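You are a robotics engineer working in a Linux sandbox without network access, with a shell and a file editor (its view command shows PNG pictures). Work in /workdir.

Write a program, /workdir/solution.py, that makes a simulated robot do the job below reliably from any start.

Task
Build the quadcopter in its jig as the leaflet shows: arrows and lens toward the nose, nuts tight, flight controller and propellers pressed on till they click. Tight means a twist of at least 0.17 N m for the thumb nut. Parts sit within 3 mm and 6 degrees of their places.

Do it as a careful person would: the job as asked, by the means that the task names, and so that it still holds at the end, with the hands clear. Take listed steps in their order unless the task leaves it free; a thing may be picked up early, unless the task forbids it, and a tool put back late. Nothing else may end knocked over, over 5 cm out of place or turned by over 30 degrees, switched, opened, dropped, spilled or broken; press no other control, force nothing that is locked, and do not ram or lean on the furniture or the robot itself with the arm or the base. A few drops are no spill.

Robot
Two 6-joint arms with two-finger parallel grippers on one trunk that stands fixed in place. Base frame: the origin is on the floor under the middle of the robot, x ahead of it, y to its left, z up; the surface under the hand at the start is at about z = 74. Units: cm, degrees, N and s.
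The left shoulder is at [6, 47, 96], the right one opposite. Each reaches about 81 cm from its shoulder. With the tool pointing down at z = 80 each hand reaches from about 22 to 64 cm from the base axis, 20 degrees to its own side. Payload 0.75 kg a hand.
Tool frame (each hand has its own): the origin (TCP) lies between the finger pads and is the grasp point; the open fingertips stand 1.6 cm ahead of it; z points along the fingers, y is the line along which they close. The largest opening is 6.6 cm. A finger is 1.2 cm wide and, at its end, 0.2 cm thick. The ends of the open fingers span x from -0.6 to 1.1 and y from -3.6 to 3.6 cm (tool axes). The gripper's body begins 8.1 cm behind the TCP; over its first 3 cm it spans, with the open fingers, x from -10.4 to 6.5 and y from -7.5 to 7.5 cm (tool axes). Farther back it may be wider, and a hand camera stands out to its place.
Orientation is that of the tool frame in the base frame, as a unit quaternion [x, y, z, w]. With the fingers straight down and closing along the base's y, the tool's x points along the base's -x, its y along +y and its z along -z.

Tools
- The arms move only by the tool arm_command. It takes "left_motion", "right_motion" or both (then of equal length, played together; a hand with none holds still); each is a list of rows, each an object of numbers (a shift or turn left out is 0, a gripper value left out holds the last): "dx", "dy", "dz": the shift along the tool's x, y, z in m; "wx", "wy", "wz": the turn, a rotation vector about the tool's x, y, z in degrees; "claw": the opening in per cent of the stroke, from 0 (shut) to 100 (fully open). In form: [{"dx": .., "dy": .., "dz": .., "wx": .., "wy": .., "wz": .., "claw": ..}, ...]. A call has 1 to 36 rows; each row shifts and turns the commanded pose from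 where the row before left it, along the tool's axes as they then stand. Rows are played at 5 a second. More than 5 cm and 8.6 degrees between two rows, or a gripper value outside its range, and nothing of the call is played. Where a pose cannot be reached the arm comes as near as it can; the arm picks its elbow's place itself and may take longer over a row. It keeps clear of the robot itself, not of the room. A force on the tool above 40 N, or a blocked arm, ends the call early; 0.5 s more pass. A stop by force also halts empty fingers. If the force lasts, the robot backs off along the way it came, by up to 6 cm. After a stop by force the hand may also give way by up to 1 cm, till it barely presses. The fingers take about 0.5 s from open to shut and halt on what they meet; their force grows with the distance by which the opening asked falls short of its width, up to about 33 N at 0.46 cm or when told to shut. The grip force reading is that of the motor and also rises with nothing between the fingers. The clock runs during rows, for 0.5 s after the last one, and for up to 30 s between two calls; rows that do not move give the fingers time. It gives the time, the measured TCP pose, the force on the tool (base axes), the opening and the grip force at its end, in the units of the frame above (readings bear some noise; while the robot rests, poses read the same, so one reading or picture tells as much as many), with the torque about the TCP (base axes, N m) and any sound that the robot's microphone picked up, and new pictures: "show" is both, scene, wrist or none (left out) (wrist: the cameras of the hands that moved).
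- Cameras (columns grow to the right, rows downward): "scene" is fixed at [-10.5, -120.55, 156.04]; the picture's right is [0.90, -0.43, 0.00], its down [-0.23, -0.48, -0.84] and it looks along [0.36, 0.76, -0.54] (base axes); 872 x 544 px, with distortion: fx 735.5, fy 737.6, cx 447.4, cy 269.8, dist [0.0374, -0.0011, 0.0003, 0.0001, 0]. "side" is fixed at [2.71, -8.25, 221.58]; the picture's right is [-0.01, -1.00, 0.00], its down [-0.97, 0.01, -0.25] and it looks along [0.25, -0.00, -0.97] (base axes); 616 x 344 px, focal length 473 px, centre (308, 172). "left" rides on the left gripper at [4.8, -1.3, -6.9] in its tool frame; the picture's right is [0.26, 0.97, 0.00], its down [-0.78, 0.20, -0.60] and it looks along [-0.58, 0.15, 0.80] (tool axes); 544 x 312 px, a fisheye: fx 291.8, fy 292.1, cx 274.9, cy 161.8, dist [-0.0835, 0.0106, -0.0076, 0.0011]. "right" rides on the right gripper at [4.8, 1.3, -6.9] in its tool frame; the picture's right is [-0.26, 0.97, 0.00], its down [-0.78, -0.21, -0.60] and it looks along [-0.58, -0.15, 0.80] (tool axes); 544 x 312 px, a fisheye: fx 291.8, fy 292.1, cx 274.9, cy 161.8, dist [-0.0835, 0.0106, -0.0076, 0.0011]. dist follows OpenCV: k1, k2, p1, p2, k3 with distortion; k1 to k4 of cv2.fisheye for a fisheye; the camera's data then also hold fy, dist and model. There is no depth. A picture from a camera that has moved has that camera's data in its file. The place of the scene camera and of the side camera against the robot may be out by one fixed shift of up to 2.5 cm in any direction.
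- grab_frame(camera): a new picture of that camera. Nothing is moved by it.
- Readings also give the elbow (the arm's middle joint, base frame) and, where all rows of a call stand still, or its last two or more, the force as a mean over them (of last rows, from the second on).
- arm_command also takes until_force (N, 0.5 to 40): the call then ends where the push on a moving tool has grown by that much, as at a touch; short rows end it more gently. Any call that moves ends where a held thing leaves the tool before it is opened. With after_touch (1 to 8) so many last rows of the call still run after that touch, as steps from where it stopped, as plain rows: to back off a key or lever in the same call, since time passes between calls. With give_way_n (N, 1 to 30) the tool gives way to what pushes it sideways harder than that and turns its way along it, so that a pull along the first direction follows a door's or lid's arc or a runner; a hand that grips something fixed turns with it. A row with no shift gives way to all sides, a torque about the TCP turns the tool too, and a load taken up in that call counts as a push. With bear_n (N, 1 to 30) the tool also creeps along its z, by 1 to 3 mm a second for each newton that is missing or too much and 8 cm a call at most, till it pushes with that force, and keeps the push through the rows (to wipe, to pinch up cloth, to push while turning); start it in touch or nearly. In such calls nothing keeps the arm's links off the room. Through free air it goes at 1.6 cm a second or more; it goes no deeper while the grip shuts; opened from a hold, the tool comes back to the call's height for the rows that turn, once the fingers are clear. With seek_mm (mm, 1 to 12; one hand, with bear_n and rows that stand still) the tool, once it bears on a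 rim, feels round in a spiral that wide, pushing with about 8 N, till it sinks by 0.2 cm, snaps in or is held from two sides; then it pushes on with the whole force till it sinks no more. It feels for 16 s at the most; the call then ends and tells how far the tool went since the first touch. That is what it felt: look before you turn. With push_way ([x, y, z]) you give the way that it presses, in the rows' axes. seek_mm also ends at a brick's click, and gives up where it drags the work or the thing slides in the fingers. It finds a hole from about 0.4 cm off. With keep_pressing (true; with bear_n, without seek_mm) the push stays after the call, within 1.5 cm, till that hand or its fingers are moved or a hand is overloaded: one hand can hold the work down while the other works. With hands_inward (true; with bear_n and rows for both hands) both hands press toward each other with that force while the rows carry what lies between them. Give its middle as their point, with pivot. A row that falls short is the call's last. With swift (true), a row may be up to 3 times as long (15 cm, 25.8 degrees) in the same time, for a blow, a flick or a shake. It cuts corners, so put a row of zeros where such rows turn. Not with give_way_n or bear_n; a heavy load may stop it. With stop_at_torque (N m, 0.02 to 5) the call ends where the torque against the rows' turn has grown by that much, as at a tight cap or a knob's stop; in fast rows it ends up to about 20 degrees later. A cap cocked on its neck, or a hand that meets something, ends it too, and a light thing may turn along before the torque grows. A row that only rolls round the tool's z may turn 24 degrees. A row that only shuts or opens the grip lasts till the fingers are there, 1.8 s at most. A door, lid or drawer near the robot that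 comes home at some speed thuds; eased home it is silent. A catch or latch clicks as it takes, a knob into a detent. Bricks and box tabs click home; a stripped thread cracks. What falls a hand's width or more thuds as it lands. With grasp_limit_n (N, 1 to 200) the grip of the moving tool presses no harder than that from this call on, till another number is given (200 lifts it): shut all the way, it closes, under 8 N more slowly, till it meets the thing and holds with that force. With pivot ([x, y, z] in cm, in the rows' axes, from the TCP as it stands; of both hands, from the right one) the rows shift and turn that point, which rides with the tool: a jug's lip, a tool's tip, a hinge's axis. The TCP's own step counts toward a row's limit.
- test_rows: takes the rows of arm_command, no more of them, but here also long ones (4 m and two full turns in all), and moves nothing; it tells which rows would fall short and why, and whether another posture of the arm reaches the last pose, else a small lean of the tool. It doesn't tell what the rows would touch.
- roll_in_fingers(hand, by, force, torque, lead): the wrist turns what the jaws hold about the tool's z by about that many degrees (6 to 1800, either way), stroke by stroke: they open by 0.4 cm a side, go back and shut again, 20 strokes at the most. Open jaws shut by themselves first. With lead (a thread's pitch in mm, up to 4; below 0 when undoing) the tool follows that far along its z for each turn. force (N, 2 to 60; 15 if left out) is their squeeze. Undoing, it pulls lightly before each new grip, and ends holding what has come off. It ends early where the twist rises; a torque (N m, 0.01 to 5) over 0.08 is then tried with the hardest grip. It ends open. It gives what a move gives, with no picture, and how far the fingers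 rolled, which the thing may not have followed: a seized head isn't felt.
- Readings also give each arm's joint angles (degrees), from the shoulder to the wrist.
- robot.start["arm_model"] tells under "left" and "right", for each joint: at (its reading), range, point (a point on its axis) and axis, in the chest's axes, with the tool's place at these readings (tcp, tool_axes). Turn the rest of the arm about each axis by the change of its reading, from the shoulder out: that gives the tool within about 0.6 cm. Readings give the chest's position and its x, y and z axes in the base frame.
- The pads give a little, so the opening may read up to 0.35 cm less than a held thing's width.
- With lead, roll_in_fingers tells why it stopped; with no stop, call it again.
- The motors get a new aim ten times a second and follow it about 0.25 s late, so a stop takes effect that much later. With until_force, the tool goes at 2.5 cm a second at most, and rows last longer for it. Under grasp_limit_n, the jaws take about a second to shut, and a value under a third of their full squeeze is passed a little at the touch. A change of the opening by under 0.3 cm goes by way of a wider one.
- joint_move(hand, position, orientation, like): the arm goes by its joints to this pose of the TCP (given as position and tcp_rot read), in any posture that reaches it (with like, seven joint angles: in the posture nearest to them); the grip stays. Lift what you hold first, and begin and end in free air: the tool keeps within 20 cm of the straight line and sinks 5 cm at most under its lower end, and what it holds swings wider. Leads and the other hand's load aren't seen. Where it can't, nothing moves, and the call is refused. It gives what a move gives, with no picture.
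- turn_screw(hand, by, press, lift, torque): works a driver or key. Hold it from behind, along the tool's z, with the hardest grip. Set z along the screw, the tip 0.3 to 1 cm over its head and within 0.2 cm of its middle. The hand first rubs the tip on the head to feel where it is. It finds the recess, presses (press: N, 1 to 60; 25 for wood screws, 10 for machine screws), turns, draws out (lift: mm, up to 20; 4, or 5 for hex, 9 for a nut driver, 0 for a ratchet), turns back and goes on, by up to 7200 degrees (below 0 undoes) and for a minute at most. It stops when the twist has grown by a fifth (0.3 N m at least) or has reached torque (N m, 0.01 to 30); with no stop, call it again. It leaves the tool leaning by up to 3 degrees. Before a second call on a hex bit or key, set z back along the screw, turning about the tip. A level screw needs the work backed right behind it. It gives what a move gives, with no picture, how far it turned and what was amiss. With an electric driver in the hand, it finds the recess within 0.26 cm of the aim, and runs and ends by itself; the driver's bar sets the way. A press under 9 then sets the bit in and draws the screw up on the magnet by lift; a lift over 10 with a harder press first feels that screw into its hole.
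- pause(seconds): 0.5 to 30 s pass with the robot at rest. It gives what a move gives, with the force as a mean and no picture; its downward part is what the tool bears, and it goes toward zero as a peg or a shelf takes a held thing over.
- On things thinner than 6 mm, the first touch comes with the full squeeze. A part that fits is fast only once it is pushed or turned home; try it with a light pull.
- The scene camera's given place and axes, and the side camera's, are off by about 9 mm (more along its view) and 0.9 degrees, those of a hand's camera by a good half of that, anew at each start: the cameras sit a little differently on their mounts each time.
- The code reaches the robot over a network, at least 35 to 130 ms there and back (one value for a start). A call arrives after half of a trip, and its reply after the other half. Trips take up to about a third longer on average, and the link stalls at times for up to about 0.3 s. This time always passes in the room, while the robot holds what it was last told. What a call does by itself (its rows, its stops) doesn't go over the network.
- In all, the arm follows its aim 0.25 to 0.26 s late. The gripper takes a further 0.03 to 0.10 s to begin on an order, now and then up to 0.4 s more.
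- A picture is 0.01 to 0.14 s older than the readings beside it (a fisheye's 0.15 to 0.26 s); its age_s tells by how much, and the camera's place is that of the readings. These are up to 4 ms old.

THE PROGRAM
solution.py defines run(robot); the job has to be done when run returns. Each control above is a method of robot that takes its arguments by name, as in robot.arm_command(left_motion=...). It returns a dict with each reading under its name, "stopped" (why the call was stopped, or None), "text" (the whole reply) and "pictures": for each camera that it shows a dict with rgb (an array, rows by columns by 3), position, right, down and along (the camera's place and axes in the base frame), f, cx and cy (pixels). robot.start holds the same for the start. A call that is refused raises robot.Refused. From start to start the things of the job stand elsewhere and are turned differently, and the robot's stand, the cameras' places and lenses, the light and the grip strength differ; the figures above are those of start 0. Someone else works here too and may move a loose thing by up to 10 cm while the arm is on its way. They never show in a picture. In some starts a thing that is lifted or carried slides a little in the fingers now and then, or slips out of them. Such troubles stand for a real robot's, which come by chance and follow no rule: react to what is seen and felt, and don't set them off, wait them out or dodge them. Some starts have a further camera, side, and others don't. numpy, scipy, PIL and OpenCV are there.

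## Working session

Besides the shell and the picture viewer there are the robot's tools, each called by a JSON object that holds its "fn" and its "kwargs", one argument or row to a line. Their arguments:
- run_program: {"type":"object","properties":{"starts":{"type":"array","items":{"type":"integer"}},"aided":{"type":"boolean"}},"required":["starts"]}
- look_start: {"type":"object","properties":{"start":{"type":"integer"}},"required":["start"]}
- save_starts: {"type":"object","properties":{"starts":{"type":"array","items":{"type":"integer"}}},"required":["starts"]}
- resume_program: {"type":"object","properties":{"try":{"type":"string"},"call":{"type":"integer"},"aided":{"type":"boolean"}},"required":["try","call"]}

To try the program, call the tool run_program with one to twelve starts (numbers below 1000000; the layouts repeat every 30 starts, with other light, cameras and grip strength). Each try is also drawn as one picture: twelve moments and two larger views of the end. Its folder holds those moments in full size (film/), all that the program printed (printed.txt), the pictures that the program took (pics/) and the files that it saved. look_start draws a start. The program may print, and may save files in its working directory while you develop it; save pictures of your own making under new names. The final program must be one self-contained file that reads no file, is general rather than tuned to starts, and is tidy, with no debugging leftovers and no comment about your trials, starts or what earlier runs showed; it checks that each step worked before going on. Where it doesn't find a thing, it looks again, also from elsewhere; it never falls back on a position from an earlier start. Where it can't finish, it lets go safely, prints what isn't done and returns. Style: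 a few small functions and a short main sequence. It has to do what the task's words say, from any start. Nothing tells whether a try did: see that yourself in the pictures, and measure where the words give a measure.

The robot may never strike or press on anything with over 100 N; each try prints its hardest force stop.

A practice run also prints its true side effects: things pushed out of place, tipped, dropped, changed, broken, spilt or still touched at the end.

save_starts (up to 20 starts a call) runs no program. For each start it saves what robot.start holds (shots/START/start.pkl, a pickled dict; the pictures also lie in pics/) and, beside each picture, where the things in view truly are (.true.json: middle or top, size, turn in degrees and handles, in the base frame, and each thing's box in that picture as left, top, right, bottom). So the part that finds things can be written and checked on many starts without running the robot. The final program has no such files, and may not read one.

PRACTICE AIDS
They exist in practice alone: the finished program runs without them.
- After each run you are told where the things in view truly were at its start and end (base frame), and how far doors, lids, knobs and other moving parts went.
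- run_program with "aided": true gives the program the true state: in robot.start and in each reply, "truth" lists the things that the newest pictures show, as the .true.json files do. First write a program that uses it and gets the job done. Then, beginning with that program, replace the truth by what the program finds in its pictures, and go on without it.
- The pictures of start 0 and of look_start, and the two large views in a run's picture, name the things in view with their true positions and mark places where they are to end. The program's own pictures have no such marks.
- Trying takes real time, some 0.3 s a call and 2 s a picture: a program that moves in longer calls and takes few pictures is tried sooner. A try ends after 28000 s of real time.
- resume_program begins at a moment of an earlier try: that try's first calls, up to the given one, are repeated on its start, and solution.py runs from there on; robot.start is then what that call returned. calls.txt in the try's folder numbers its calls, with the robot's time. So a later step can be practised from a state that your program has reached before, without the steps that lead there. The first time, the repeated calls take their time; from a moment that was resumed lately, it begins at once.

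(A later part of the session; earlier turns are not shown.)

View /tmp/a.png

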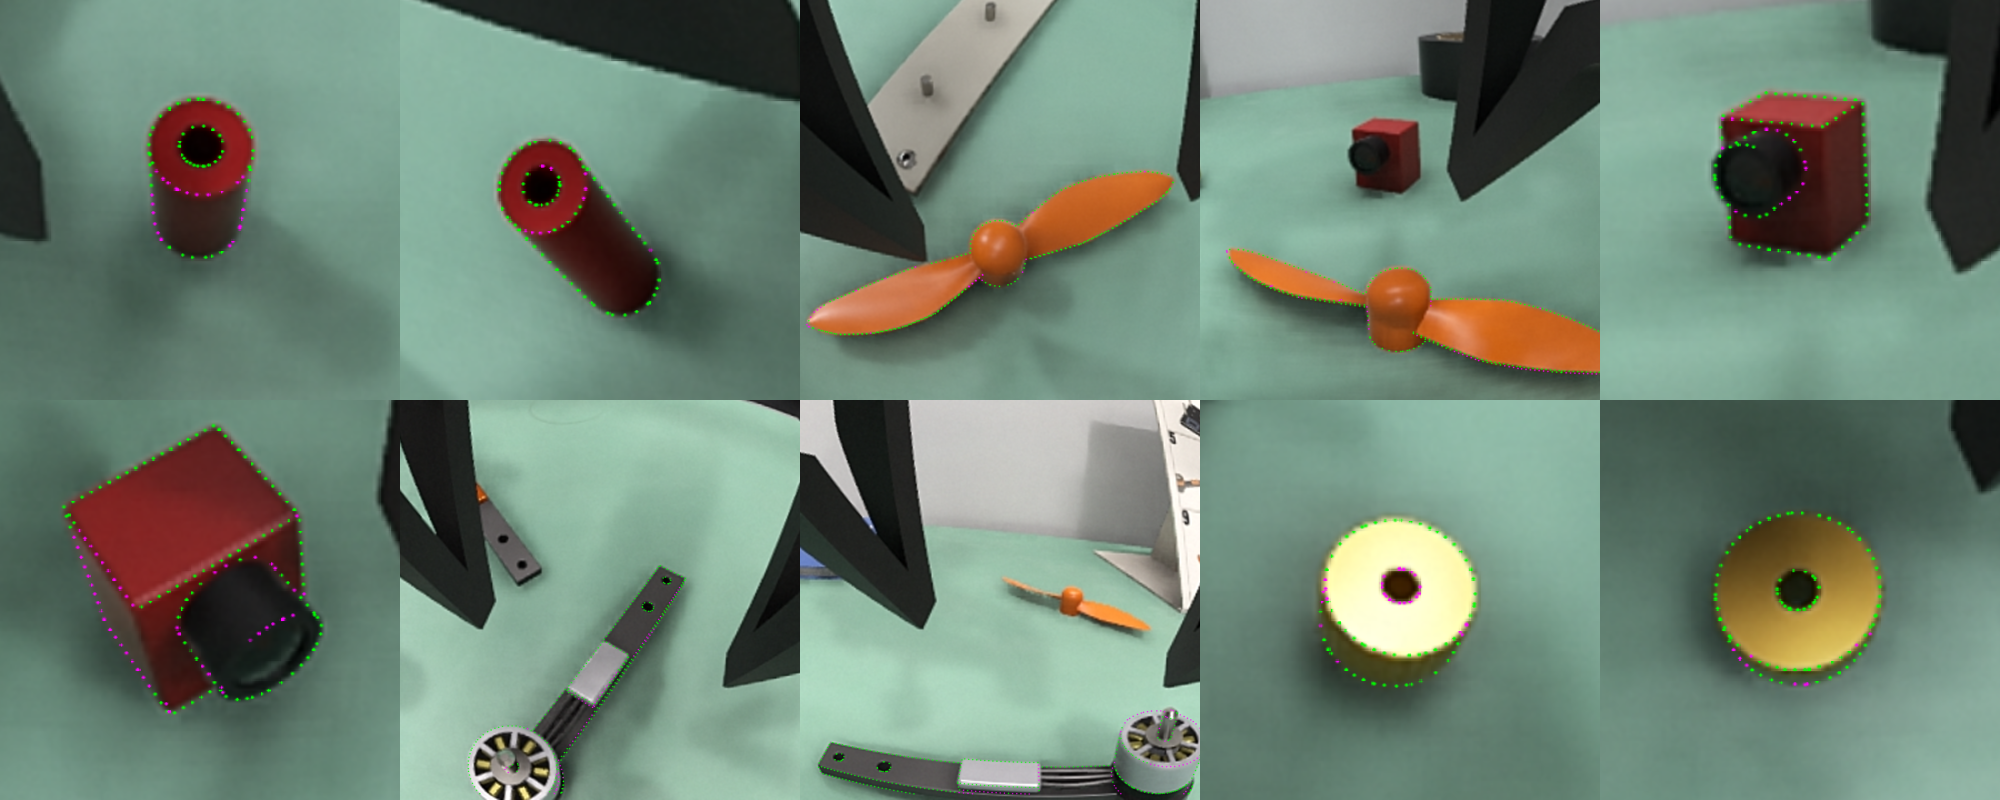

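```bash
cd /workdir; ls -la . src dev runs; cat src/a_head.py src/b_solids.py
```

```text
.:
total 40
drwxr-xr-x  8 agent agent 4096 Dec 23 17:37 .
drwxr-xr-x 22 root  root  4096 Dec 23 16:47 ..
drwxr-xr-x  2 agent agent 4096 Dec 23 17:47 dev
drwxr-xr-x  2 agent agent 4096 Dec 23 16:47 pics
drwxr-xr-x  6 agent agent 4096 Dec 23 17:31 runs
drwxr-xr-x 32 agent agent 4096 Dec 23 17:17 shots
-rw-r--r--  1 agent agent 4355 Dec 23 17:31 solution.py
drwxr-xr-x  2 agent agent 4096 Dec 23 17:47 src
drwxr-xr-x  3 agent agent 4096 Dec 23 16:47 start0

dev:
total 52
drwxr-xr-x 2 agent agent 4096 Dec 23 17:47 .
drwxr-xr-x 8 agent agent 4096 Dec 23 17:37 ..
-rw-r--r-- 1 agent agent  265 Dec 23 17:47 build.py
-rw-r--r-- 1 agent agent 1347 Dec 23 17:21 cam.py
-rw-r--r-- 1 agent agent 1309 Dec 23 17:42 fing.py
-rw-r--r-- 1 agent agent 1652 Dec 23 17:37 fitjig.py
-rw-r--r-- 1 agent agent 2195 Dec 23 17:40 fitparts.py
-rw-r--r-- 1 agent agent  635 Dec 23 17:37 hid.py
-rw-r--r-- 1 agent agent 3326 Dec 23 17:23 kin.py
-rw-r--r-- 1 agent agent 2914 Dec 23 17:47 lib.py
-rw-r--r-- 1 agent agent  903 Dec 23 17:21 mont.py
-rw-r--r-- 1 agent agent 2648 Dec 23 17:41 parts_par.py
-rw-r--r-- 1 agent agent  297 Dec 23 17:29 v5.py

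runs:
total 24
drwxr-xr-x 6 agent agent 4096 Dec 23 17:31 .
drwxr-xr-x 8 agent agent 4096 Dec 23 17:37 ..
drwxr-xr-x 4 agent agent 4096 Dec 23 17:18 003_start0
drwxr-xr-x 4 agent agent 4096 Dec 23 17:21 004_start0
drwxr-xr-x 4 agent agent 4096 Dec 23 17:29 005_start0
drwxr-xr-x 4 agent agent 4096 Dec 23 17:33 006_start0

src:
total 44
drwxr-xr-x 2 agent agent  4096 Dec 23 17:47 .
drwxr-xr-x 8 agent agent  4096 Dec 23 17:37 ..
-rw-r--r-- 1 agent agent  1942 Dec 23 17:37 a_head.py
-rw-r--r-- 1 agent agent  7044 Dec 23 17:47 b_solids.py
-rw-r--r-- 1 agent agent 13496 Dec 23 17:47 c_vision.py
-rw-r--r-- 1 agent agent  5955 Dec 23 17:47 d_map.py
"""Builds the quadcopter in its jig, guided by the two hand cameras.

Lengths are in cm, angles in degrees, poses are 4 x 4 matrices. Every part has a 3-D model whose
edges are fitted to the pictures: on the table to grasp it, in the fingers to know how it is held,
and on the jig to check that it sits. The jig, fitted in the same way, tells where the hand truly is.
"""
import itertools
from functools import lru_cache

import cv2
import numpy as np
from scipy.optimize import least_squares
from scipy.spatial import ConvexHull
from scipy.spatial.transform import Rotation

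inv, norm = np.linalg.inv, np.linalg.norm


# ---------------------------------------------------------------- poses

def rot(axis, degrees):
    c, s = np.cos(np.radians(degrees)), np.sin(np.radians(degrees))
    j, k = {'x': (1, 2), 'y': (2, 0), 'z': (0, 1)}[axis]
    R = np.eye(3)
    R[j, j], R[j, k], R[k, j], R[k, k] = c, -s, s, c
    return R


def pose(position=(0, 0, 0), R=np.eye(3)):
    T = np.eye(4)
    T[:3, :3], T[:3, 3] = R, position
    return T


def flat(x, y, z, yaw=0.0):
    return pose((x, y, z), rot('z', yaw))


def lifted(T, height):
    return pose((0, 0, height)) @ T


def move(T, points):
    return np.asarray(points, float) @ T[:3, :3].T + T[:3, 3]


def from_vector(v):
    """The pose that shifts by v[:3] and turns by the rotation vector v[3:]."""
    return pose(v[:3], cv2.Rodrigues(np.radians(np.asarray(v[3:], float)))[0])


def to_vector(T):
    return np.r_[T[:3, 3], Rotation.from_matrix(T[:3, :3]).as_rotvec(degrees=True)]


def blend(A, B, share):
    return A @ from_vector(to_vector(inv(A) @ B) * share)


def yaw_of(T):
    return np.degrees(np.arctan2(T[1, 0], T[0, 0]))


def tilt_of(T):
    return np.degrees(np.arccos(np.clip(abs(T[2, 2]), 0, 1)))


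def wrapped(degrees, period=360):
    return (degrees + period / 2) % period - period / 2


def unit(v):
    return v / (norm(v, axis=-1, keepdims=True) + 1e-12)


# ---------------------------------------------------------------- models of the things

TABLE = 74.0
EDGE_WEIGHT = 0.5
COLOURS = dict(  # red, green, blue and shine
    table=(135, 180, 158, 0), board=(205, 200, 188, 0), orange=(228, 115, 45, 0.1), disc=(172, 174, 186, 0.2),
    navy=(52, 60, 84, 0.05), carbon=(72, 72, 74, 0.15), seat=(135, 150, 195, 0.05), steel=(165, 165, 160, 0.25),
    black=(25, 26, 26, 0.1), red=(140, 35, 35, 0.1), brass=(160, 125, 50, 0.35), white=(225, 225, 220, 0),
    blue=(50, 100, 190, 0.05), pcb=(35, 66, 48, 0.1), yellow=(200, 160, 40, 0.05), silver=(175, 178, 182, 0.2))


class Solid:
    """The convex hull of some points, in one colour."""

    def __init__(self, points, colour):
        self.points, self.paint, self.colour = np.asarray(points, float), colour, COLOURS[colour]
        hull = ConvexHull(self.points)
        self.planes = np.unique(hull.equations.round(7), axis=0)
        face, corner = np.nonzero(hull.neighbors > np.arange(len(hull.neighbors))[:, None])
        normals = np.stack([hull.equations[face, :3], hull.equations[hull.neighbors[face, corner], :3]], 1)
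        real = (normals[:, 0] * normals[:, 1]).sum(1) < 0.9999
        self.edges = hull.simplices[face[:, None], (corner[:, None] + (1, 2)) % 3][real]
        self.normals, self.faces = normals[real], hull.simplices


class Model:
    def __init__(self, *solids):
        self.solids = solids
        self.ends = np.concatenate([s.points[s.edges] for s in solids])
        self.normals = np.concatenate([s.normals for s in solids])
        self.sharp = (self.normals[:, 0] * self.normals[:, 1]).sum(1) < 0.5
        self.owner = np.concatenate([np.full(len(s.edges), i) for i, s in enumerate(solids)])
        self.centres = np.array([(s.points.min(0) + s.points.max(0)) / 2 for s in solids])
        self.radii = np.array([norm(s.points - c, axis=1).max() for s, c in zip(solids, self.centres)])


def prism(corners, z0, z1, colour):
    return Solid([(x, y, z) for z in (z0, z1) for x, y in corners], colour)


def box(x0, x1, y0, y1, z0, z1, colour):
    return prism([(x0, y0), (x1, y0), (x1, y1), (x0, y1)], z0, z1, colour)


def lathe(rings, colour, x=0.0, y=0.0, T=np.eye(4), sides=24):
    """A round solid from its (radius, height) rings."""
    angles = np.arange(sides) * 2 * np.pi / sides
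    mean = 2 / (1 + np.sinc(1 / sides))
    return Solid(move(T, [(x + mean * r * np.cos(a), y + mean * r * np.sin(a), z) for r, z in rings for a in angles]), colour)


def cylinder(r, z0, z1, colour, x=0.0, y=0.0, **options):
    return lathe([(r, z0), (r, z1)], colour, x, y, **options)


def spot(r, z, colour, x=0.0, y=0.0):
    return cylinder(r, z - 0.01, z + 0.005, colour, x, y)


def arrow(z, tip, neck, tail, head, shaft):
    return [prism([(tip, 0), (neck, head), (neck, -head)], z - 0.01, z + 0.005, 'white'),
            box(neck - 0.01, tail, -shaft, shaft, z - 0.01, z + 0.005, 'white')]


# The jig's x points away from its nose. A part's origin is the middle of its underside
# (of a motor arm: its hole for the post), and its x is the jig's once it is mounted.
CORNERS = ((1, 1), (1, -1), (-1, 1), (-1, -1))
BOARD, DECK, POST, POST_TOP, MOTOR = 0.4, 1.65, 2.6, 6.0, 9.05


def jig_model():
    solids = [box(-11.75, 11.75, -11.75, 11.75, 0, BOARD, 'board'), box(-7.47, 4.66, -4.05, 4.05, BOARD, 1.2, 'navy'),
              box(-6.8, 4.0, -3.4, 3.4, 1.1, DECK, 'carbon')]
    solids += [box(*wall, DECK, 2.7, 'seat') for wall in (
        (-6.56, -6.34, -1.56, 1.56), (-4.09, -3.87, -1.56, 1.56), (-6.56, -3.87, -1.56, -1.34), (-6.56, -3.87, 1.34, 1.56))]
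    for a, b in CORNERS:
        solids += [spot(1.9, BOARD, 'disc' if a == b else 'orange', 9 * a, 9 * b),
                   cylinder(0.24, DECK, POST_TOP, 'steel', POST * a, POST * b, sides=10)]
    return Model(*solids)


def arm_model(colour):
    return Model(box(-2.52, MOTOR, -0.7, 0.7, 0, 0.42, 'carbon'), box(2.76, 5.25, -0.55, 0.55, 0.42, 0.8, colour),
                 cylinder(1.52, 0, 0.42, 'carbon', MOTOR), cylinder(1.0, -1.25, 0, 'black', MOTOR),
                 cylinder(1.37, 0.42, 1.02, 'black', MOTOR), cylinder(1.37, 1.02, 2.27, colour, MOTOR),
                 cylinder(0.24, 2.27, 3.4, 'steel', MOTOR, sides=10),
                 spot(0.27, 0.42, 'black'), spot(0.23, 0.42, 'black', -1.85))


def propeller_model(colour, handed):
    stations = ((0.6, 0.39, 0.97, -0.4, 0.51), (1.4, 0.65, 1.0, -0.5, 0.44), (2.4, 0.94, 1.01, -0.65, 0.45),
                (3.4, 0.96, 0.96, -0.66, 0.49), (4.4, 0.8, 0.88, -0.6, 0.56), (5.4, 0.5, 0.81, -0.53, 0.63),
                (6.3, -0.05, 0.72, -0.25, 0.7))
    blades = [Solid([(way * x, way * handed * y, z + dz) for x, *edges in pair for y, z in (edges[:2], edges[2:])
                     for dz in (-0.03, 0.03)], colour) for way in (1, -1) for pair in itertools.pairwise(stations)]
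    return Model(lathe([(0.79, 0), (0.79, 1.33), (0.67, 1.6), (0.4, 1.78), (0.1, 1.85)], colour), *blades)


def leaflet_model():
    face = [(x + back, y, z) for x, z in ((0, 0), (11.0, 28.0)) for y in (-21, 21) for back in (0, 0.3)]
    return Model(Solid(face, 'white'))


@lru_cache(maxsize=64)
def fingers_model(opening):
    """Both fingers in the tool's frame."""
    wedge = [(0.88, 0, 1.63), (-0.08, 0, 1.67), (0.88, 0.1, 1.6), (-0.08, 0.1, 1.63), (2.11, 0.5, -3.93),
             (1.8, 2.42, -3.38), (-2.6, 0, -6.5), (-2.6, 0.4, -6.5), (2.1, 0.7, -7.5)]
    knuckle = [(1.55 + 1.05 * np.cos(a), y, -5.3 + 1.5 * np.sin(a)) for a in np.arange(10) * np.pi / 5 for y in (0.65, 2.5)]
    knuckle += [(x, y, -8.5) for x in (-2, 1.2) for y in (0.5, 3.2)]
    return Model(*(Solid([(x, side * (y + opening / 2), z) for x, y, z in points], 'black')
                   for side in (1, -1) for points in (wedge, knuckle)))


MODELS = {
    'jig': jig_model(),
    'leaflet': leaflet_model(),
    'rack': Model(box(-1.8, 1.8, -10.5, 10.5, 0, 0.5, 'board')),
    'rail': Model(box(-11.5, 11.5, -1.2, 1.2, 0, 0.3, 'board'), box(-10, 10, -0.5, 0.5, 0.3, 1.25, 'board')),
    'orange arm': arm_model('orange'),
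    'silver arm': arm_model('silver'),
    'power board': Model(box(-3.4, 3.4, -3.4, 3.4, 0, 0.2, 'carbon'), box(-1.85, 1.85, -1.85, 1.85, 0.2, 1.1, 'pcb'),
                         *arrow(1.1, -1.46, -0.7, 0.01, 0.63, 0.22), box(0.72, 1.07, -0.78, 0.78, 1.1, 1.54, 'board'),
                         box(3.3, 5.2, -0.75, 0.75, 0.25, 1.0, 'yellow')),
    'flight controller': Model(box(-1.8, 1.8, -1.8, 1.8, 0, 1.2, 'blue'), *arrow(1.2, -1.17, 0, 1.1, 0.97, 0.35)),
    'camera': Model(box(-1, 1, -1.2, 1.2, 0, 2.8, 'red'), cylinder(0.75, 1, 2, 'black', T=pose((0, 0, 1.9), rot('y', -90)))),
    'spacer': Model(cylinder(0.64, 0, 2.6, 'red'), spot(0.27, 2.6, 'black')),
    'top plate': Model(box(-3.4, 3.4, -3.4, 3.4, 0, 0.2, 'carbon'), lathe([(1.24, 0.2), (1.24, 1.15), (1.06, 1.33)], 'white')),
    'nut': Model(cylinder(1.08, 0, 1.25, 'brass'), spot(0.27, 1.25, 'black')),
    'orange propeller': propeller_model('orange', 1),
    'white propeller': propeller_model('white', -1),
}
```

```bash
cd /workdir; cat src/c_vision.py src/d_map.py; cat /tmp/t.py
```

```text
# ---------------------------------------------------------------- fitting models to pictures

class View:
    """A hand camera's picture; T is the best knowledge of the camera's pose."""

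    def __init__(self, picture, gain=1.0):
        self.gain = white_balance(picture['rgb'], gain)
        self.rgb = picture['rgb'] * np.float32(self.gain)
        self.mask = np.zeros(self.rgb.shape[:2], np.uint8)
        self.focal = np.array([picture['f'], picture['fy']])
        self.centre = np.array([picture['cx'], picture['cy']])
        self.dist = np.r_[picture['dist'][::-1], 1.0]
        axes = np.array([picture['right'], picture['down'], picture['along']]).T
        self.T = pose(picture['position'], Rotation.from_matrix(axes).as_matrix())

    def project(self, points):
        """Pixels of points given in the camera's frame."""
        off_axis = np.hypot(points[..., 0], points[..., 1]) + 1e-9
        angle = np.minimum(np.arctan2(off_axis, points[..., 2]), 1.35)
        scale = angle * np.polyval(self.dist, angle ** 2) / off_axis
        return points[..., :2] * scale[..., None] * self.focal + self.centre

    def pixels(self, points):
        return self.project(move(inv(self.T), points))

    def rays(self, pixels):
        """Unit rays through pixels, in the camera's frame."""
        plane = (np.asarray(pixels, float) - self.centre) / self.focal
        angles = np.linspace(0, 1.3, 400)
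        angle = np.interp(norm(plane, axis=-1), angles * np.polyval(self.dist, angles ** 2), angles)[..., None]
        return np.concatenate([unit(plane) * np.sin(angle), np.cos(angle)], -1)

    def on_level(self, pixels, z):
        rays = self.rays(pixels) @ self.T[:3, :3].T
        return self.T[:3, 3] + rays * (z - self.T[2, 3]) / np.minimum(rays[..., 2:], -1e-3)

    def inside(self, pixels, margin=4):
        height, width = self.rgb.shape[:2]
        u, v = pixels[..., 0], pixels[..., 1]
        in_lens = norm((pixels - self.centre) / self.focal, axis=-1) < 0.93
        return in_lens & (u > margin) & (u < width - 1 - margin) & (v > margin) & (v < height - 1 - margin)

    def hide(self, model, T, margin=2):
        """Masks what a model, given in the camera's frame, covers."""
        share = np.linspace(0, 1, 7)[:, None, None]
        for solid in model.solids:
            ends = move(T, solid.points[solid.edges])
            for line in self.project(ends[:, 0] * share + ends[:, 1] * (1 - share)).swapaxes(0, 1):
                cv2.polylines(self.mask, [np.rint(line).astype(np.int32)], False, 1, 2 * margin + 1)
            for corners in move(T, solid.points[solid.faces]):
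                ring = np.concatenate([np.linspace(a, b, 6) for a, b in zip(corners, np.roll(corners, 1, 0))])
                cv2.fillPoly(self.mask, [np.rint(self.project(ring)).astype(np.int32)], 1)

    def sees(self, pixels):
        u, v = (np.clip(np.rint(pixels[..., k]), 0, self.mask.shape[1 - k] - 1).astype(int) for k in (0, 1))
        return self.inside(pixels) & (self.mask[v, u] == 0)

    def colours(self, pixels):
        pixels = pixels.astype(np.float32)
        return cv2.remap(self.rgb, pixels[..., 0], pixels[..., 1], cv2.INTER_LINEAR,
                         borderMode=cv2.BORDER_REPLICATE)


def white_balance(rgb, default):
    """The gains that give the green table its standard colour."""
    pixels = rgb[::3, ::3].reshape(-1, 3).astype(float)
    red, green, blue = (pixels * default).T
    table = pixels[(green > 1.12 * red) & (green > 0.98 * blue) & (green > 70) & (pixels.max(1) < 250)]
    if len(table) < 500:
        return default
    low, high = np.percentile(table[:, 1], (40, 90))
    return COLOURS['table'][:3] / np.median(table[(table[:, 1] >= low) & (table[:, 1] <= high)], axis=0)


def cast(eye, rays, bodies):
    """What rays from the eye meet first: distance, body, solid and the colour to expect."""
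    with np.errstate(divide='ignore'):
        depth = np.where(rays[:, 2] < 0, (TABLE - eye[2]) / rays[:, 2], 1e6) + 3.0
    owner = np.full((len(rays), 2), -1)
    colour = np.tile(np.array(COLOURS['table'], np.float32), (len(rays), 1))
    for b, (model, T) in enumerate(bodies):
        origin, ways = move(inv(T), eye), rays @ T[:3, :3]
        offsets = model.centres - origin
        along = ways @ offsets.T
        near = (offsets ** 2).sum(1) - np.maximum(along, 0) ** 2 < model.radii ** 2
        for s in np.flatnonzero(near.any(0)):
            solid, ids = model.solids[s], np.flatnonzero(near[:, s])
            slope = ways[ids] @ solid.planes[:, :3].T + 1e-12
            t = -(solid.planes[:, :3] @ origin + solid.planes[:, 3]) / slope
            entries = np.where(slope < 0, t, -1e9)
            entry = entries.max(1)
            hit = (entry < np.where(slope > 0, t, 1e9).min(1)) & (entry > 0) & (entry < depth[ids])
            upward = solid.planes[entries[hit].argmax(1), :3] @ T[2, :3]
            ids = ids[hit]
            depth[ids], owner[ids] = entry[hit], (b, s)
            colour[ids] = solid.colour
            colour[ids, :3] *= 0.65 + 0.35 * np.maximum(upward, 0)[:, None]
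    return depth, owner, colour


class Outline:
    """Points on the visible edges of some bodies, with the colours expected on both sides."""

    def __init__(self, view, bodies, others=(), spacing=3.0):
        eye = view.T[:3, 3]
        found = [self.sample(view, model, T, b, spacing) for b, (model, T) in enumerate(bodies)]
        points, tangents, owner, edge, share = (np.concatenate(a) for a in zip(*found))
        distance = norm(points - eye, axis=1)
        aside = unit(np.cross(tangents, points - eye)) * (1.8 * distance / view.focal[0])[:, None]
        rays = unit(np.concatenate([points + aside, points - aside]) - eye)
        depth, met, colour = (a.reshape(2, len(points), *a.shape[1:]) for a in cast(eye, rays, [*bodies, *others]))
        own = (met == owner).all(2)
        keep = own.any(0) & (own | (depth > distance * 0.985 - 0.05)).all(0)
        keep &= norm(tone(colour[0, :, :3]) - tone(colour[1, :, :3]), axis=1) > 0.09
        pixels = view.pixels(points)
        along = unit(view.pixels(points + 0.01 * tangents) - pixels)
        normals = along[:, ::-1] * (1, -1)
        normals *= np.sign(((view.pixels(points + aside) - pixels) * normals).sum(1))[:, None]
        self.view, self.points, self.pixels, self.normals = view, points[keep], pixels[keep], normals[keep]
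        self.sides, self.owner, self.edge, self.share = colour[:, keep], owner[keep], edge[keep], share[keep]
        self.crease = own.all(0)[keep]

    @staticmethod
    def sample(view, model, T, body, spacing):
        eye = move(inv(T), view.T[:3, 3])
        facing = np.einsum('efk,ek->ef', model.normals, eye - model.ends[:, 0]) > 0
        edges = np.flatnonzero((facing[:, 0] != facing[:, 1]) | (facing.all(1) & model.sharp))
        ends = move(T, model.ends[edges])
        rays = unit(ends - view.T[:3, 3])
        lengths = np.r_[0, np.cumsum(norm(rays[:, 0] - rays[:, 1], axis=1) * view.focal[0])]
        where = np.interp(np.arange(spacing / 2, lengths[-1], spacing), lengths, np.arange(len(lengths)))
        index, share = where.astype(int), where % 1
        way = ends[index, 1] - ends[index, 0]
        points = ends[index, 0] + share[:, None] * way
        keep = view.sees(view.pixels(points))
        edges = edges[index[keep]]
        owner = np.c_[np.full(len(edges), body), model.owner[edges]]
        return points[keep], unit(way[keep]), owner, edges, share[keep]

    def profiles(self, reach):
        """How well the picture shows the expected edge at each half pixel across it, and its slope."""
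        offsets = np.arange(-reach - 2.5, reach + 2.6, 0.5)
        line = self.pixels[:, None] + offsets[:, None] * self.normals[:, None]
        along = self.normals[:, None, ::-1] * (1, -1)
        seen = sum(self.view.colours(line + k * along) for k in (-1, 0, 1)) / 3
        slope = norm(seen[:, 7:-3] - seen[:, 3:-7], axis=2)
        sharp = np.minimum(1.3 * slope / (norm(seen[:, 10:] - seen[:, :-10], axis=2) + 6), 1)
        shade = tone(seen)
        first, second = shade[:, 9:-1], shade[:, 1:-9]
        expected = [under_light(colour[:, None], side) for colour, side in zip(self.sides, (first, second))]
        step = np.where(self.crease[:, None, None], np.float32([0.2, 0, 0]) * np.sign(
            self.sides[0, :, :1] - self.sides[1, :, :1])[:, None], expected[0] - expected[1])
        change = np.maximum(((first - second) * unit(step)).sum(2), 0)
        agree = change / (norm(first - second, axis=2) + 0.01)
        strength = np.tanh(change / (0.3 * norm(step, axis=2) + 0.05))
        like = np.exp(-(((first - expected[0]) ** 2).sum(2) + ((second - expected[1]) ** 2).sum(2)) / 0.2)
        score = sharp * agree ** 2 * strength * (0.2 + 0.8 * like) * self.view.sees(line[:, 5:-5])
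        return offsets[5:-5], score, slope

    def matches(self, reach):
        """For each point the offset to its edge in the picture, and how good that edge is."""
        offsets, score, slope = self.profiles(reach)
        peak = (slope[:, 1:-1] >= slope[:, :-2]) & (slope[:, 1:-1] > slope[:, 2:])
        rank = score[:, 1:-1] * peak * np.exp(-0.7 * (offsets[1:-1] / reach) ** 2)
        n, best = np.arange(len(rank)), rank.argmax(1) + 1
        before, at, after = slope[n, best - 1], slope[n, best], slope[n, best + 1]
        shift = np.clip(0.25 * (before - after) / np.minimum(before - 2 * at + after, -1e-6), -0.25, 0.25)
        return offsets[best] + shift, score[n, best] * peak[n, best - 1]

    def jacobian(self, frame):
        """Pixels across each edge for each cm and degree that the bodies move in this frame."""
        local = move(inv(frame), self.points)
        steps = np.eye(6) * 0.01
        moved = np.array([self.view.pixels(move(frame @ from_vector(step), local)) for step in steps])
        return np.einsum('jnk,nk->nj', moved - self.pixels, self.normals) / 0.01


def tone(rgb):
    """Colours as brightness and two tints; brightness counts little, as it changes with the light."""
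    return np.log(rgb + 25) @ np.array([[0.17, 0.707, -0.408], [0.17, -0.707, -0.408], [0.17, 0, 0.816]], np.float32)


def under_light(colour, seen):
    """The tone nearest to the seen one that a colour (with its shine) may take in shade or glare."""
    expected, shine = tone(colour[..., :3]), colour[..., 3]
    brighter = np.clip(seen[..., 0] - expected[..., 0], -0.16 - shine / 2, 0.04 + shine)
    return expected + brighter[..., None] * np.array([1, 0, 0], np.float32)


class Fit:
    """Fits bodies that move together with a frame; spread is the doubt about that frame's pose."""

    def __init__(self, view, bodies, frame, spread, others=(), reach=10, spacing=3.0):
        self.view, self.others, self.spacing = view, others, spacing
        self.bodies = [(model, inv(frame) @ T) for model, T in bodies]
        self.start = self.T = frame
        spread = np.asarray(spread, float)
        self.prior = np.diag(spread ** -2.0) if spread.ndim == 1 else inv(spread)
        self.information, self.score, self.count = np.zeros((6, 6)), 0.0, 0
        if reach > 4:
            self.search(reach)
        for reach in (4, 2.5, 2):
            self.refine(reach)

    def outline(self):
        return Outline(self.view, [(model, self.T @ T) for model, T in self.bodies], self.others, self.spacing)

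    def search(self, reach):
        """Tries many poses at once and narrows down on the best."""
        outline = self.outline()
        if len(outline.points) < 8:
            return
        pick = slice(None, None, len(outline.points) // 300 + 1)
        score, J = outline.profiles(reach)[1][pick].astype(np.float32), outline.jacobian(self.T)[pick]
        doubt = inv(self.prior + J.T @ J / len(J) / reach ** 2)
        random, best, n = np.random.default_rng(0), np.zeros((1, 6)), np.arange(len(J))
        for scale, blur in ((1.0, 4.0), (0.4, 3.0), (0.2, 2.0), (0.1, 1.0)):
            smooth = cv2.GaussianBlur(score, (0, 1), blur) * blur ** 0.5
            smooth[:, [0, -1]] = 0
            tries = best[random.integers(len(best), size=1500)]
            tries = np.r_[best, tries + scale * random.multivariate_normal(np.zeros(6), doubt, 1500)]
            index = np.clip(np.rint(2 * (tries @ J.T + reach)), 0, 4 * reach).astype(int)
            merit = smooth[n, index].mean(1) - 0.004 * np.einsum('ti,ij,tj->t', tries, self.prior, tries)
            best = tries[np.argsort(-merit)[:12]]
        self.T = self.T @ from_vector(best[0])

    def refine(self, reach):
        outline = self.outline()
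        self.count = len(outline.points)
        if self.count < 8:
            self.score = 0.0
            return
        (offset, quality), J = outline.matches(reach), outline.jacobian(self.T)
        drift, step = to_vector(inv(self.start) @ self.T), np.zeros(6)
        for width in np.array([0.6, 0.45, 0.3, 0.3, 0.3]) * reach:
            weight = quality / (1 + ((offset - J @ step) / width) ** 2) ** 2
            self.information = (J.T * weight) @ J * EDGE_WEIGHT
            step = np.linalg.solve(self.information + self.prior,
                                   (J.T * weight) @ offset * EDGE_WEIGHT - self.prior @ drift)
        self.T = self.T @ from_vector(step)
        self.agreement = (quality > 0.2) * np.exp(-0.5 * (offset - J @ step) ** 2)
        self.score, self.last = float(self.agreement.mean()), outline

    @property
    def doubt(self):
        return inv(self.information + self.prior)


# ---------------------------------------------------------------- finding things on the table

CLASSES = dict(table=('table',), dark=('carbon', 'black', 'navy'), pale=('board', 'white', 'silver', 'disc', 'steel'),
               red=('red',), orange=('orange',), brass=('brass', 'yellow'), blue=('blue', 'seat'), pcb=('pcb',))
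CLASS_OF = {paint: i for i, paints in enumerate(CLASSES.values()) for paint in paints}
CELL, CORNER, CELLS = 0.2, np.array([14.0, -76.0]), (390, 750)
LAYERS = np.array([0.3, 1.1, 2.0, 3.0])


def cells_of(points):
    index = np.rint((points[..., :2] - CORNER) / CELL).astype(int)
    return np.clip(index[..., 0], 0, CELLS[0] - 1), np.clip(index[..., 1], 0, CELLS[1] - 1)


def cell_centres():
    return np.moveaxis(np.indices(CELLS), 0, -1) * CELL + CORNER


@lru_cache
def class_table():
    """The colour class of each colour, in 64 steps a channel."""
    seen = tone(np.moveaxis(np.indices((64, 64, 64)), 0, -1).astype(np.float32) * 4 + 2)
    misfit = []
    for paint in CLASS_OF:
        expected = under_light(np.float32(COLOURS[paint]), seen)
        tint = expected[..., 1:]
        faded = np.clip((seen[..., 1:] * tint).sum(-1) / ((tint ** 2).sum(-1) + 1e-6), 0.65, 1.3)
        misfit.append((seen[..., 0] - expected[..., 0]) ** 2 + ((seen[..., 1:] - tint * faded[..., None]) ** 2).sum(-1))
    return np.array(list(CLASS_OF.values()), np.uint8)[np.argmin(misfit, axis=0)]


def from_above(model, T, grid):
    """Height and solid of a model's top over the points of a grid; the solid is -1 beside it."""
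    height, which = np.full(len(grid), -np.inf), np.full(len(grid), -1)
    for s, solid in enumerate(model.solids):
        corners = move(T, solid.points)[:, :2]
        ids = np.flatnonzero(((grid >= corners.min(0)) & (grid <= corners.max(0))).all(1))
        planes = solid.planes @ inv(T)
        rise = np.where(abs(planes[:, 2]) < 1e-6, 1e-6, planes[:, 2])
        z = -(grid[ids] @ planes[:, :2].T + planes[:, 3]) / rise
        top = np.where(rise > 0, z, np.inf).min(1)
        hit = (top >= np.where(rise < 0, z, -np.inf).max(1)) & (top > height[ids])
        height[ids[hit]], which[ids[hit]] = top[hit], s
    return height, which


def pattern(model, rest):
    """What a resting model looks like from above: for each colour class its points and layers."""
    corners = move(rest, model.ends.reshape(-1, 3))[:, :2]
    step = max(0.2, np.sqrt(np.ptp(corners, axis=0).prod()) / 22)
    axes = [np.arange(low - 2 - 2 * step, high + 2 + 2 * step, step) for low, high in zip(corners.min(0), corners.max(0))]
    grid = np.stack(np.meshgrid(*axes, indexing='ij'), -1)
    height, which = (a.reshape(grid.shape[:2]) for a in from_above(model, rest, grid.reshape(-1, 2)))
    classes = np.array([CLASS_OF[solid.paint] for solid in model.solids] + [-1])[which]
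    layer = abs(np.maximum(height, 0)[..., None] - LAYERS).argmin(-1)
    away = cv2.distanceTransform((which < 0).astype(np.uint8), cv2.DIST_L2, 3) * step
    areas = {int(c): (classes == c) & (height < 3.5) for c in np.unique(classes) if c >= 0}
    areas = {c: area for c, area in areas.items() if area.sum() * step ** 2 > 0.7}
    areas[None] = (away > 0.6) & (away < 0.9 + step)
    return {c: (grid[area][::area.sum() // 70 + 1], layer[area][::area.sum() // 70 + 1]) for c, area in areas.items()}


class Mosaic:
    """The share of pictures that show each colour class at each cell and at a few heights."""

    def __init__(self, views):
        self.shares = np.zeros((len(LAYERS), *CELLS, len(CLASSES)), np.float32)
        self.weight = np.zeros((len(LAYERS), *CELLS), np.float32)
        ground = cell_centres().astype(np.float32)
        for view in views:
            classes = class_table()[tuple(np.moveaxis(np.minimum(view.rgb, 255).astype(int) // 4, -1, 0))]
            for k, z in enumerate(LAYERS):
                points = np.dstack([ground, np.full(CELLS, TABLE + z, np.float32)])
                distance, pixels = norm(points - view.T[:3, 3], axis=2), view.pixels(points)
                steep = (view.T[2, 3] - TABLE - z) / distance
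                i, j = np.nonzero(view.sees(pixels) & (steep > 0.4))
                u, v = np.rint(pixels[i, j]).astype(int).T
                weight = steep[i, j] ** 4 * (30 / np.maximum(distance[i, j], 20)) ** 2
                self.shares[k, i, j, classes[v, u]] += weight
                self.weight[k, i, j] += weight
        self.shares /= self.weight[..., None] + 1e-6

    def search(self, model, rest, yaws, allowed, count, ground=None, step=1):
        """The best places for a model, as (score, pose)."""
        areas = pattern(model, rest)
        bare = self.shares[0, ..., 0] if ground is None else np.maximum(self.shares[0, ..., 0], ground)
        key = min((c for c in areas if c is not None), key=lambda c: (self.shares[1, ..., c] * allowed).sum())
        anchor = areas[key][0][norm(areas[key][0] - areas[key][0].mean(0), axis=1).argmin()]
        near = self.shares[..., key].max(0) * allowed > 0.35
        near[np.arange(CELLS[0]) % step > 0] = near[:, np.arange(CELLS[1]) % step > 0] = False
        places, found = cell_centres()[near], []
        for yaw in yaws:
            turn, logs = rot('z', yaw)[:2, :2], []
            for c, (points, layer) in areas.items():
                i, j = cells_of(places[:, None] + (points - anchor) @ turn.T)
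                logs.append(np.log((bare[i, j] if c is None else self.shares[layer, i, j, c]).mean(1) + 0.02))
            score = np.exp(np.mean(logs, axis=0))
            found += [(score[n], places[n], flat(*places[n] - turn @ anchor, TABLE, yaw) @ rest)
                      for n in np.flatnonzero(score > 0.3)]
        found.sort(key=lambda item: -item[0])
        best = []
        while found and len(best) < count:
            score, place, T = found[0]
            best.append((float(score), T))
            found = [item for item in found if norm(item[1] - place) > 1.8]
        return best

from lib import *
import kin
ims=[]
for s in range(30):
    st=pickle.load(open(f'/workdir/shots/{s}/start.pkl','rb')); vs=[]
    for h in ('left','right'):
        v=View(st['pictures'][h]); v.hide(fingers_model(6.6),inv(v.T)@kin.readT(h,st),12); vs.append(v)
    if s in (4,5,8,22):
        for v in vs[:1]:
            im=np.clip(v.rgb,0,255).astype(np.uint8); c=PAL[class_table()[tuple(np.moveaxis(im//4,-1,0))]].astype(np.uint8); im[v.mask>0,0]+=60; ims+=[im[::-1,::-1,::-1],c[::-1,::-1,::-1]]
    if s<8:
        t=time.time(); m=Mosaic(vs[:1]); t1=time.time(); r=m.search(MODELS['jig'],np.eye(4),range(-12,13,4),np.ones(CELLS),2,step=3); print(s,np.round(vs[0].gain,2),round(t1-t,2),round(time.time()-t1,2),[(round(a,2),to_vector(T)[[0,1,5]].round(1)) for a,T in r])
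mont(ims,4)
```

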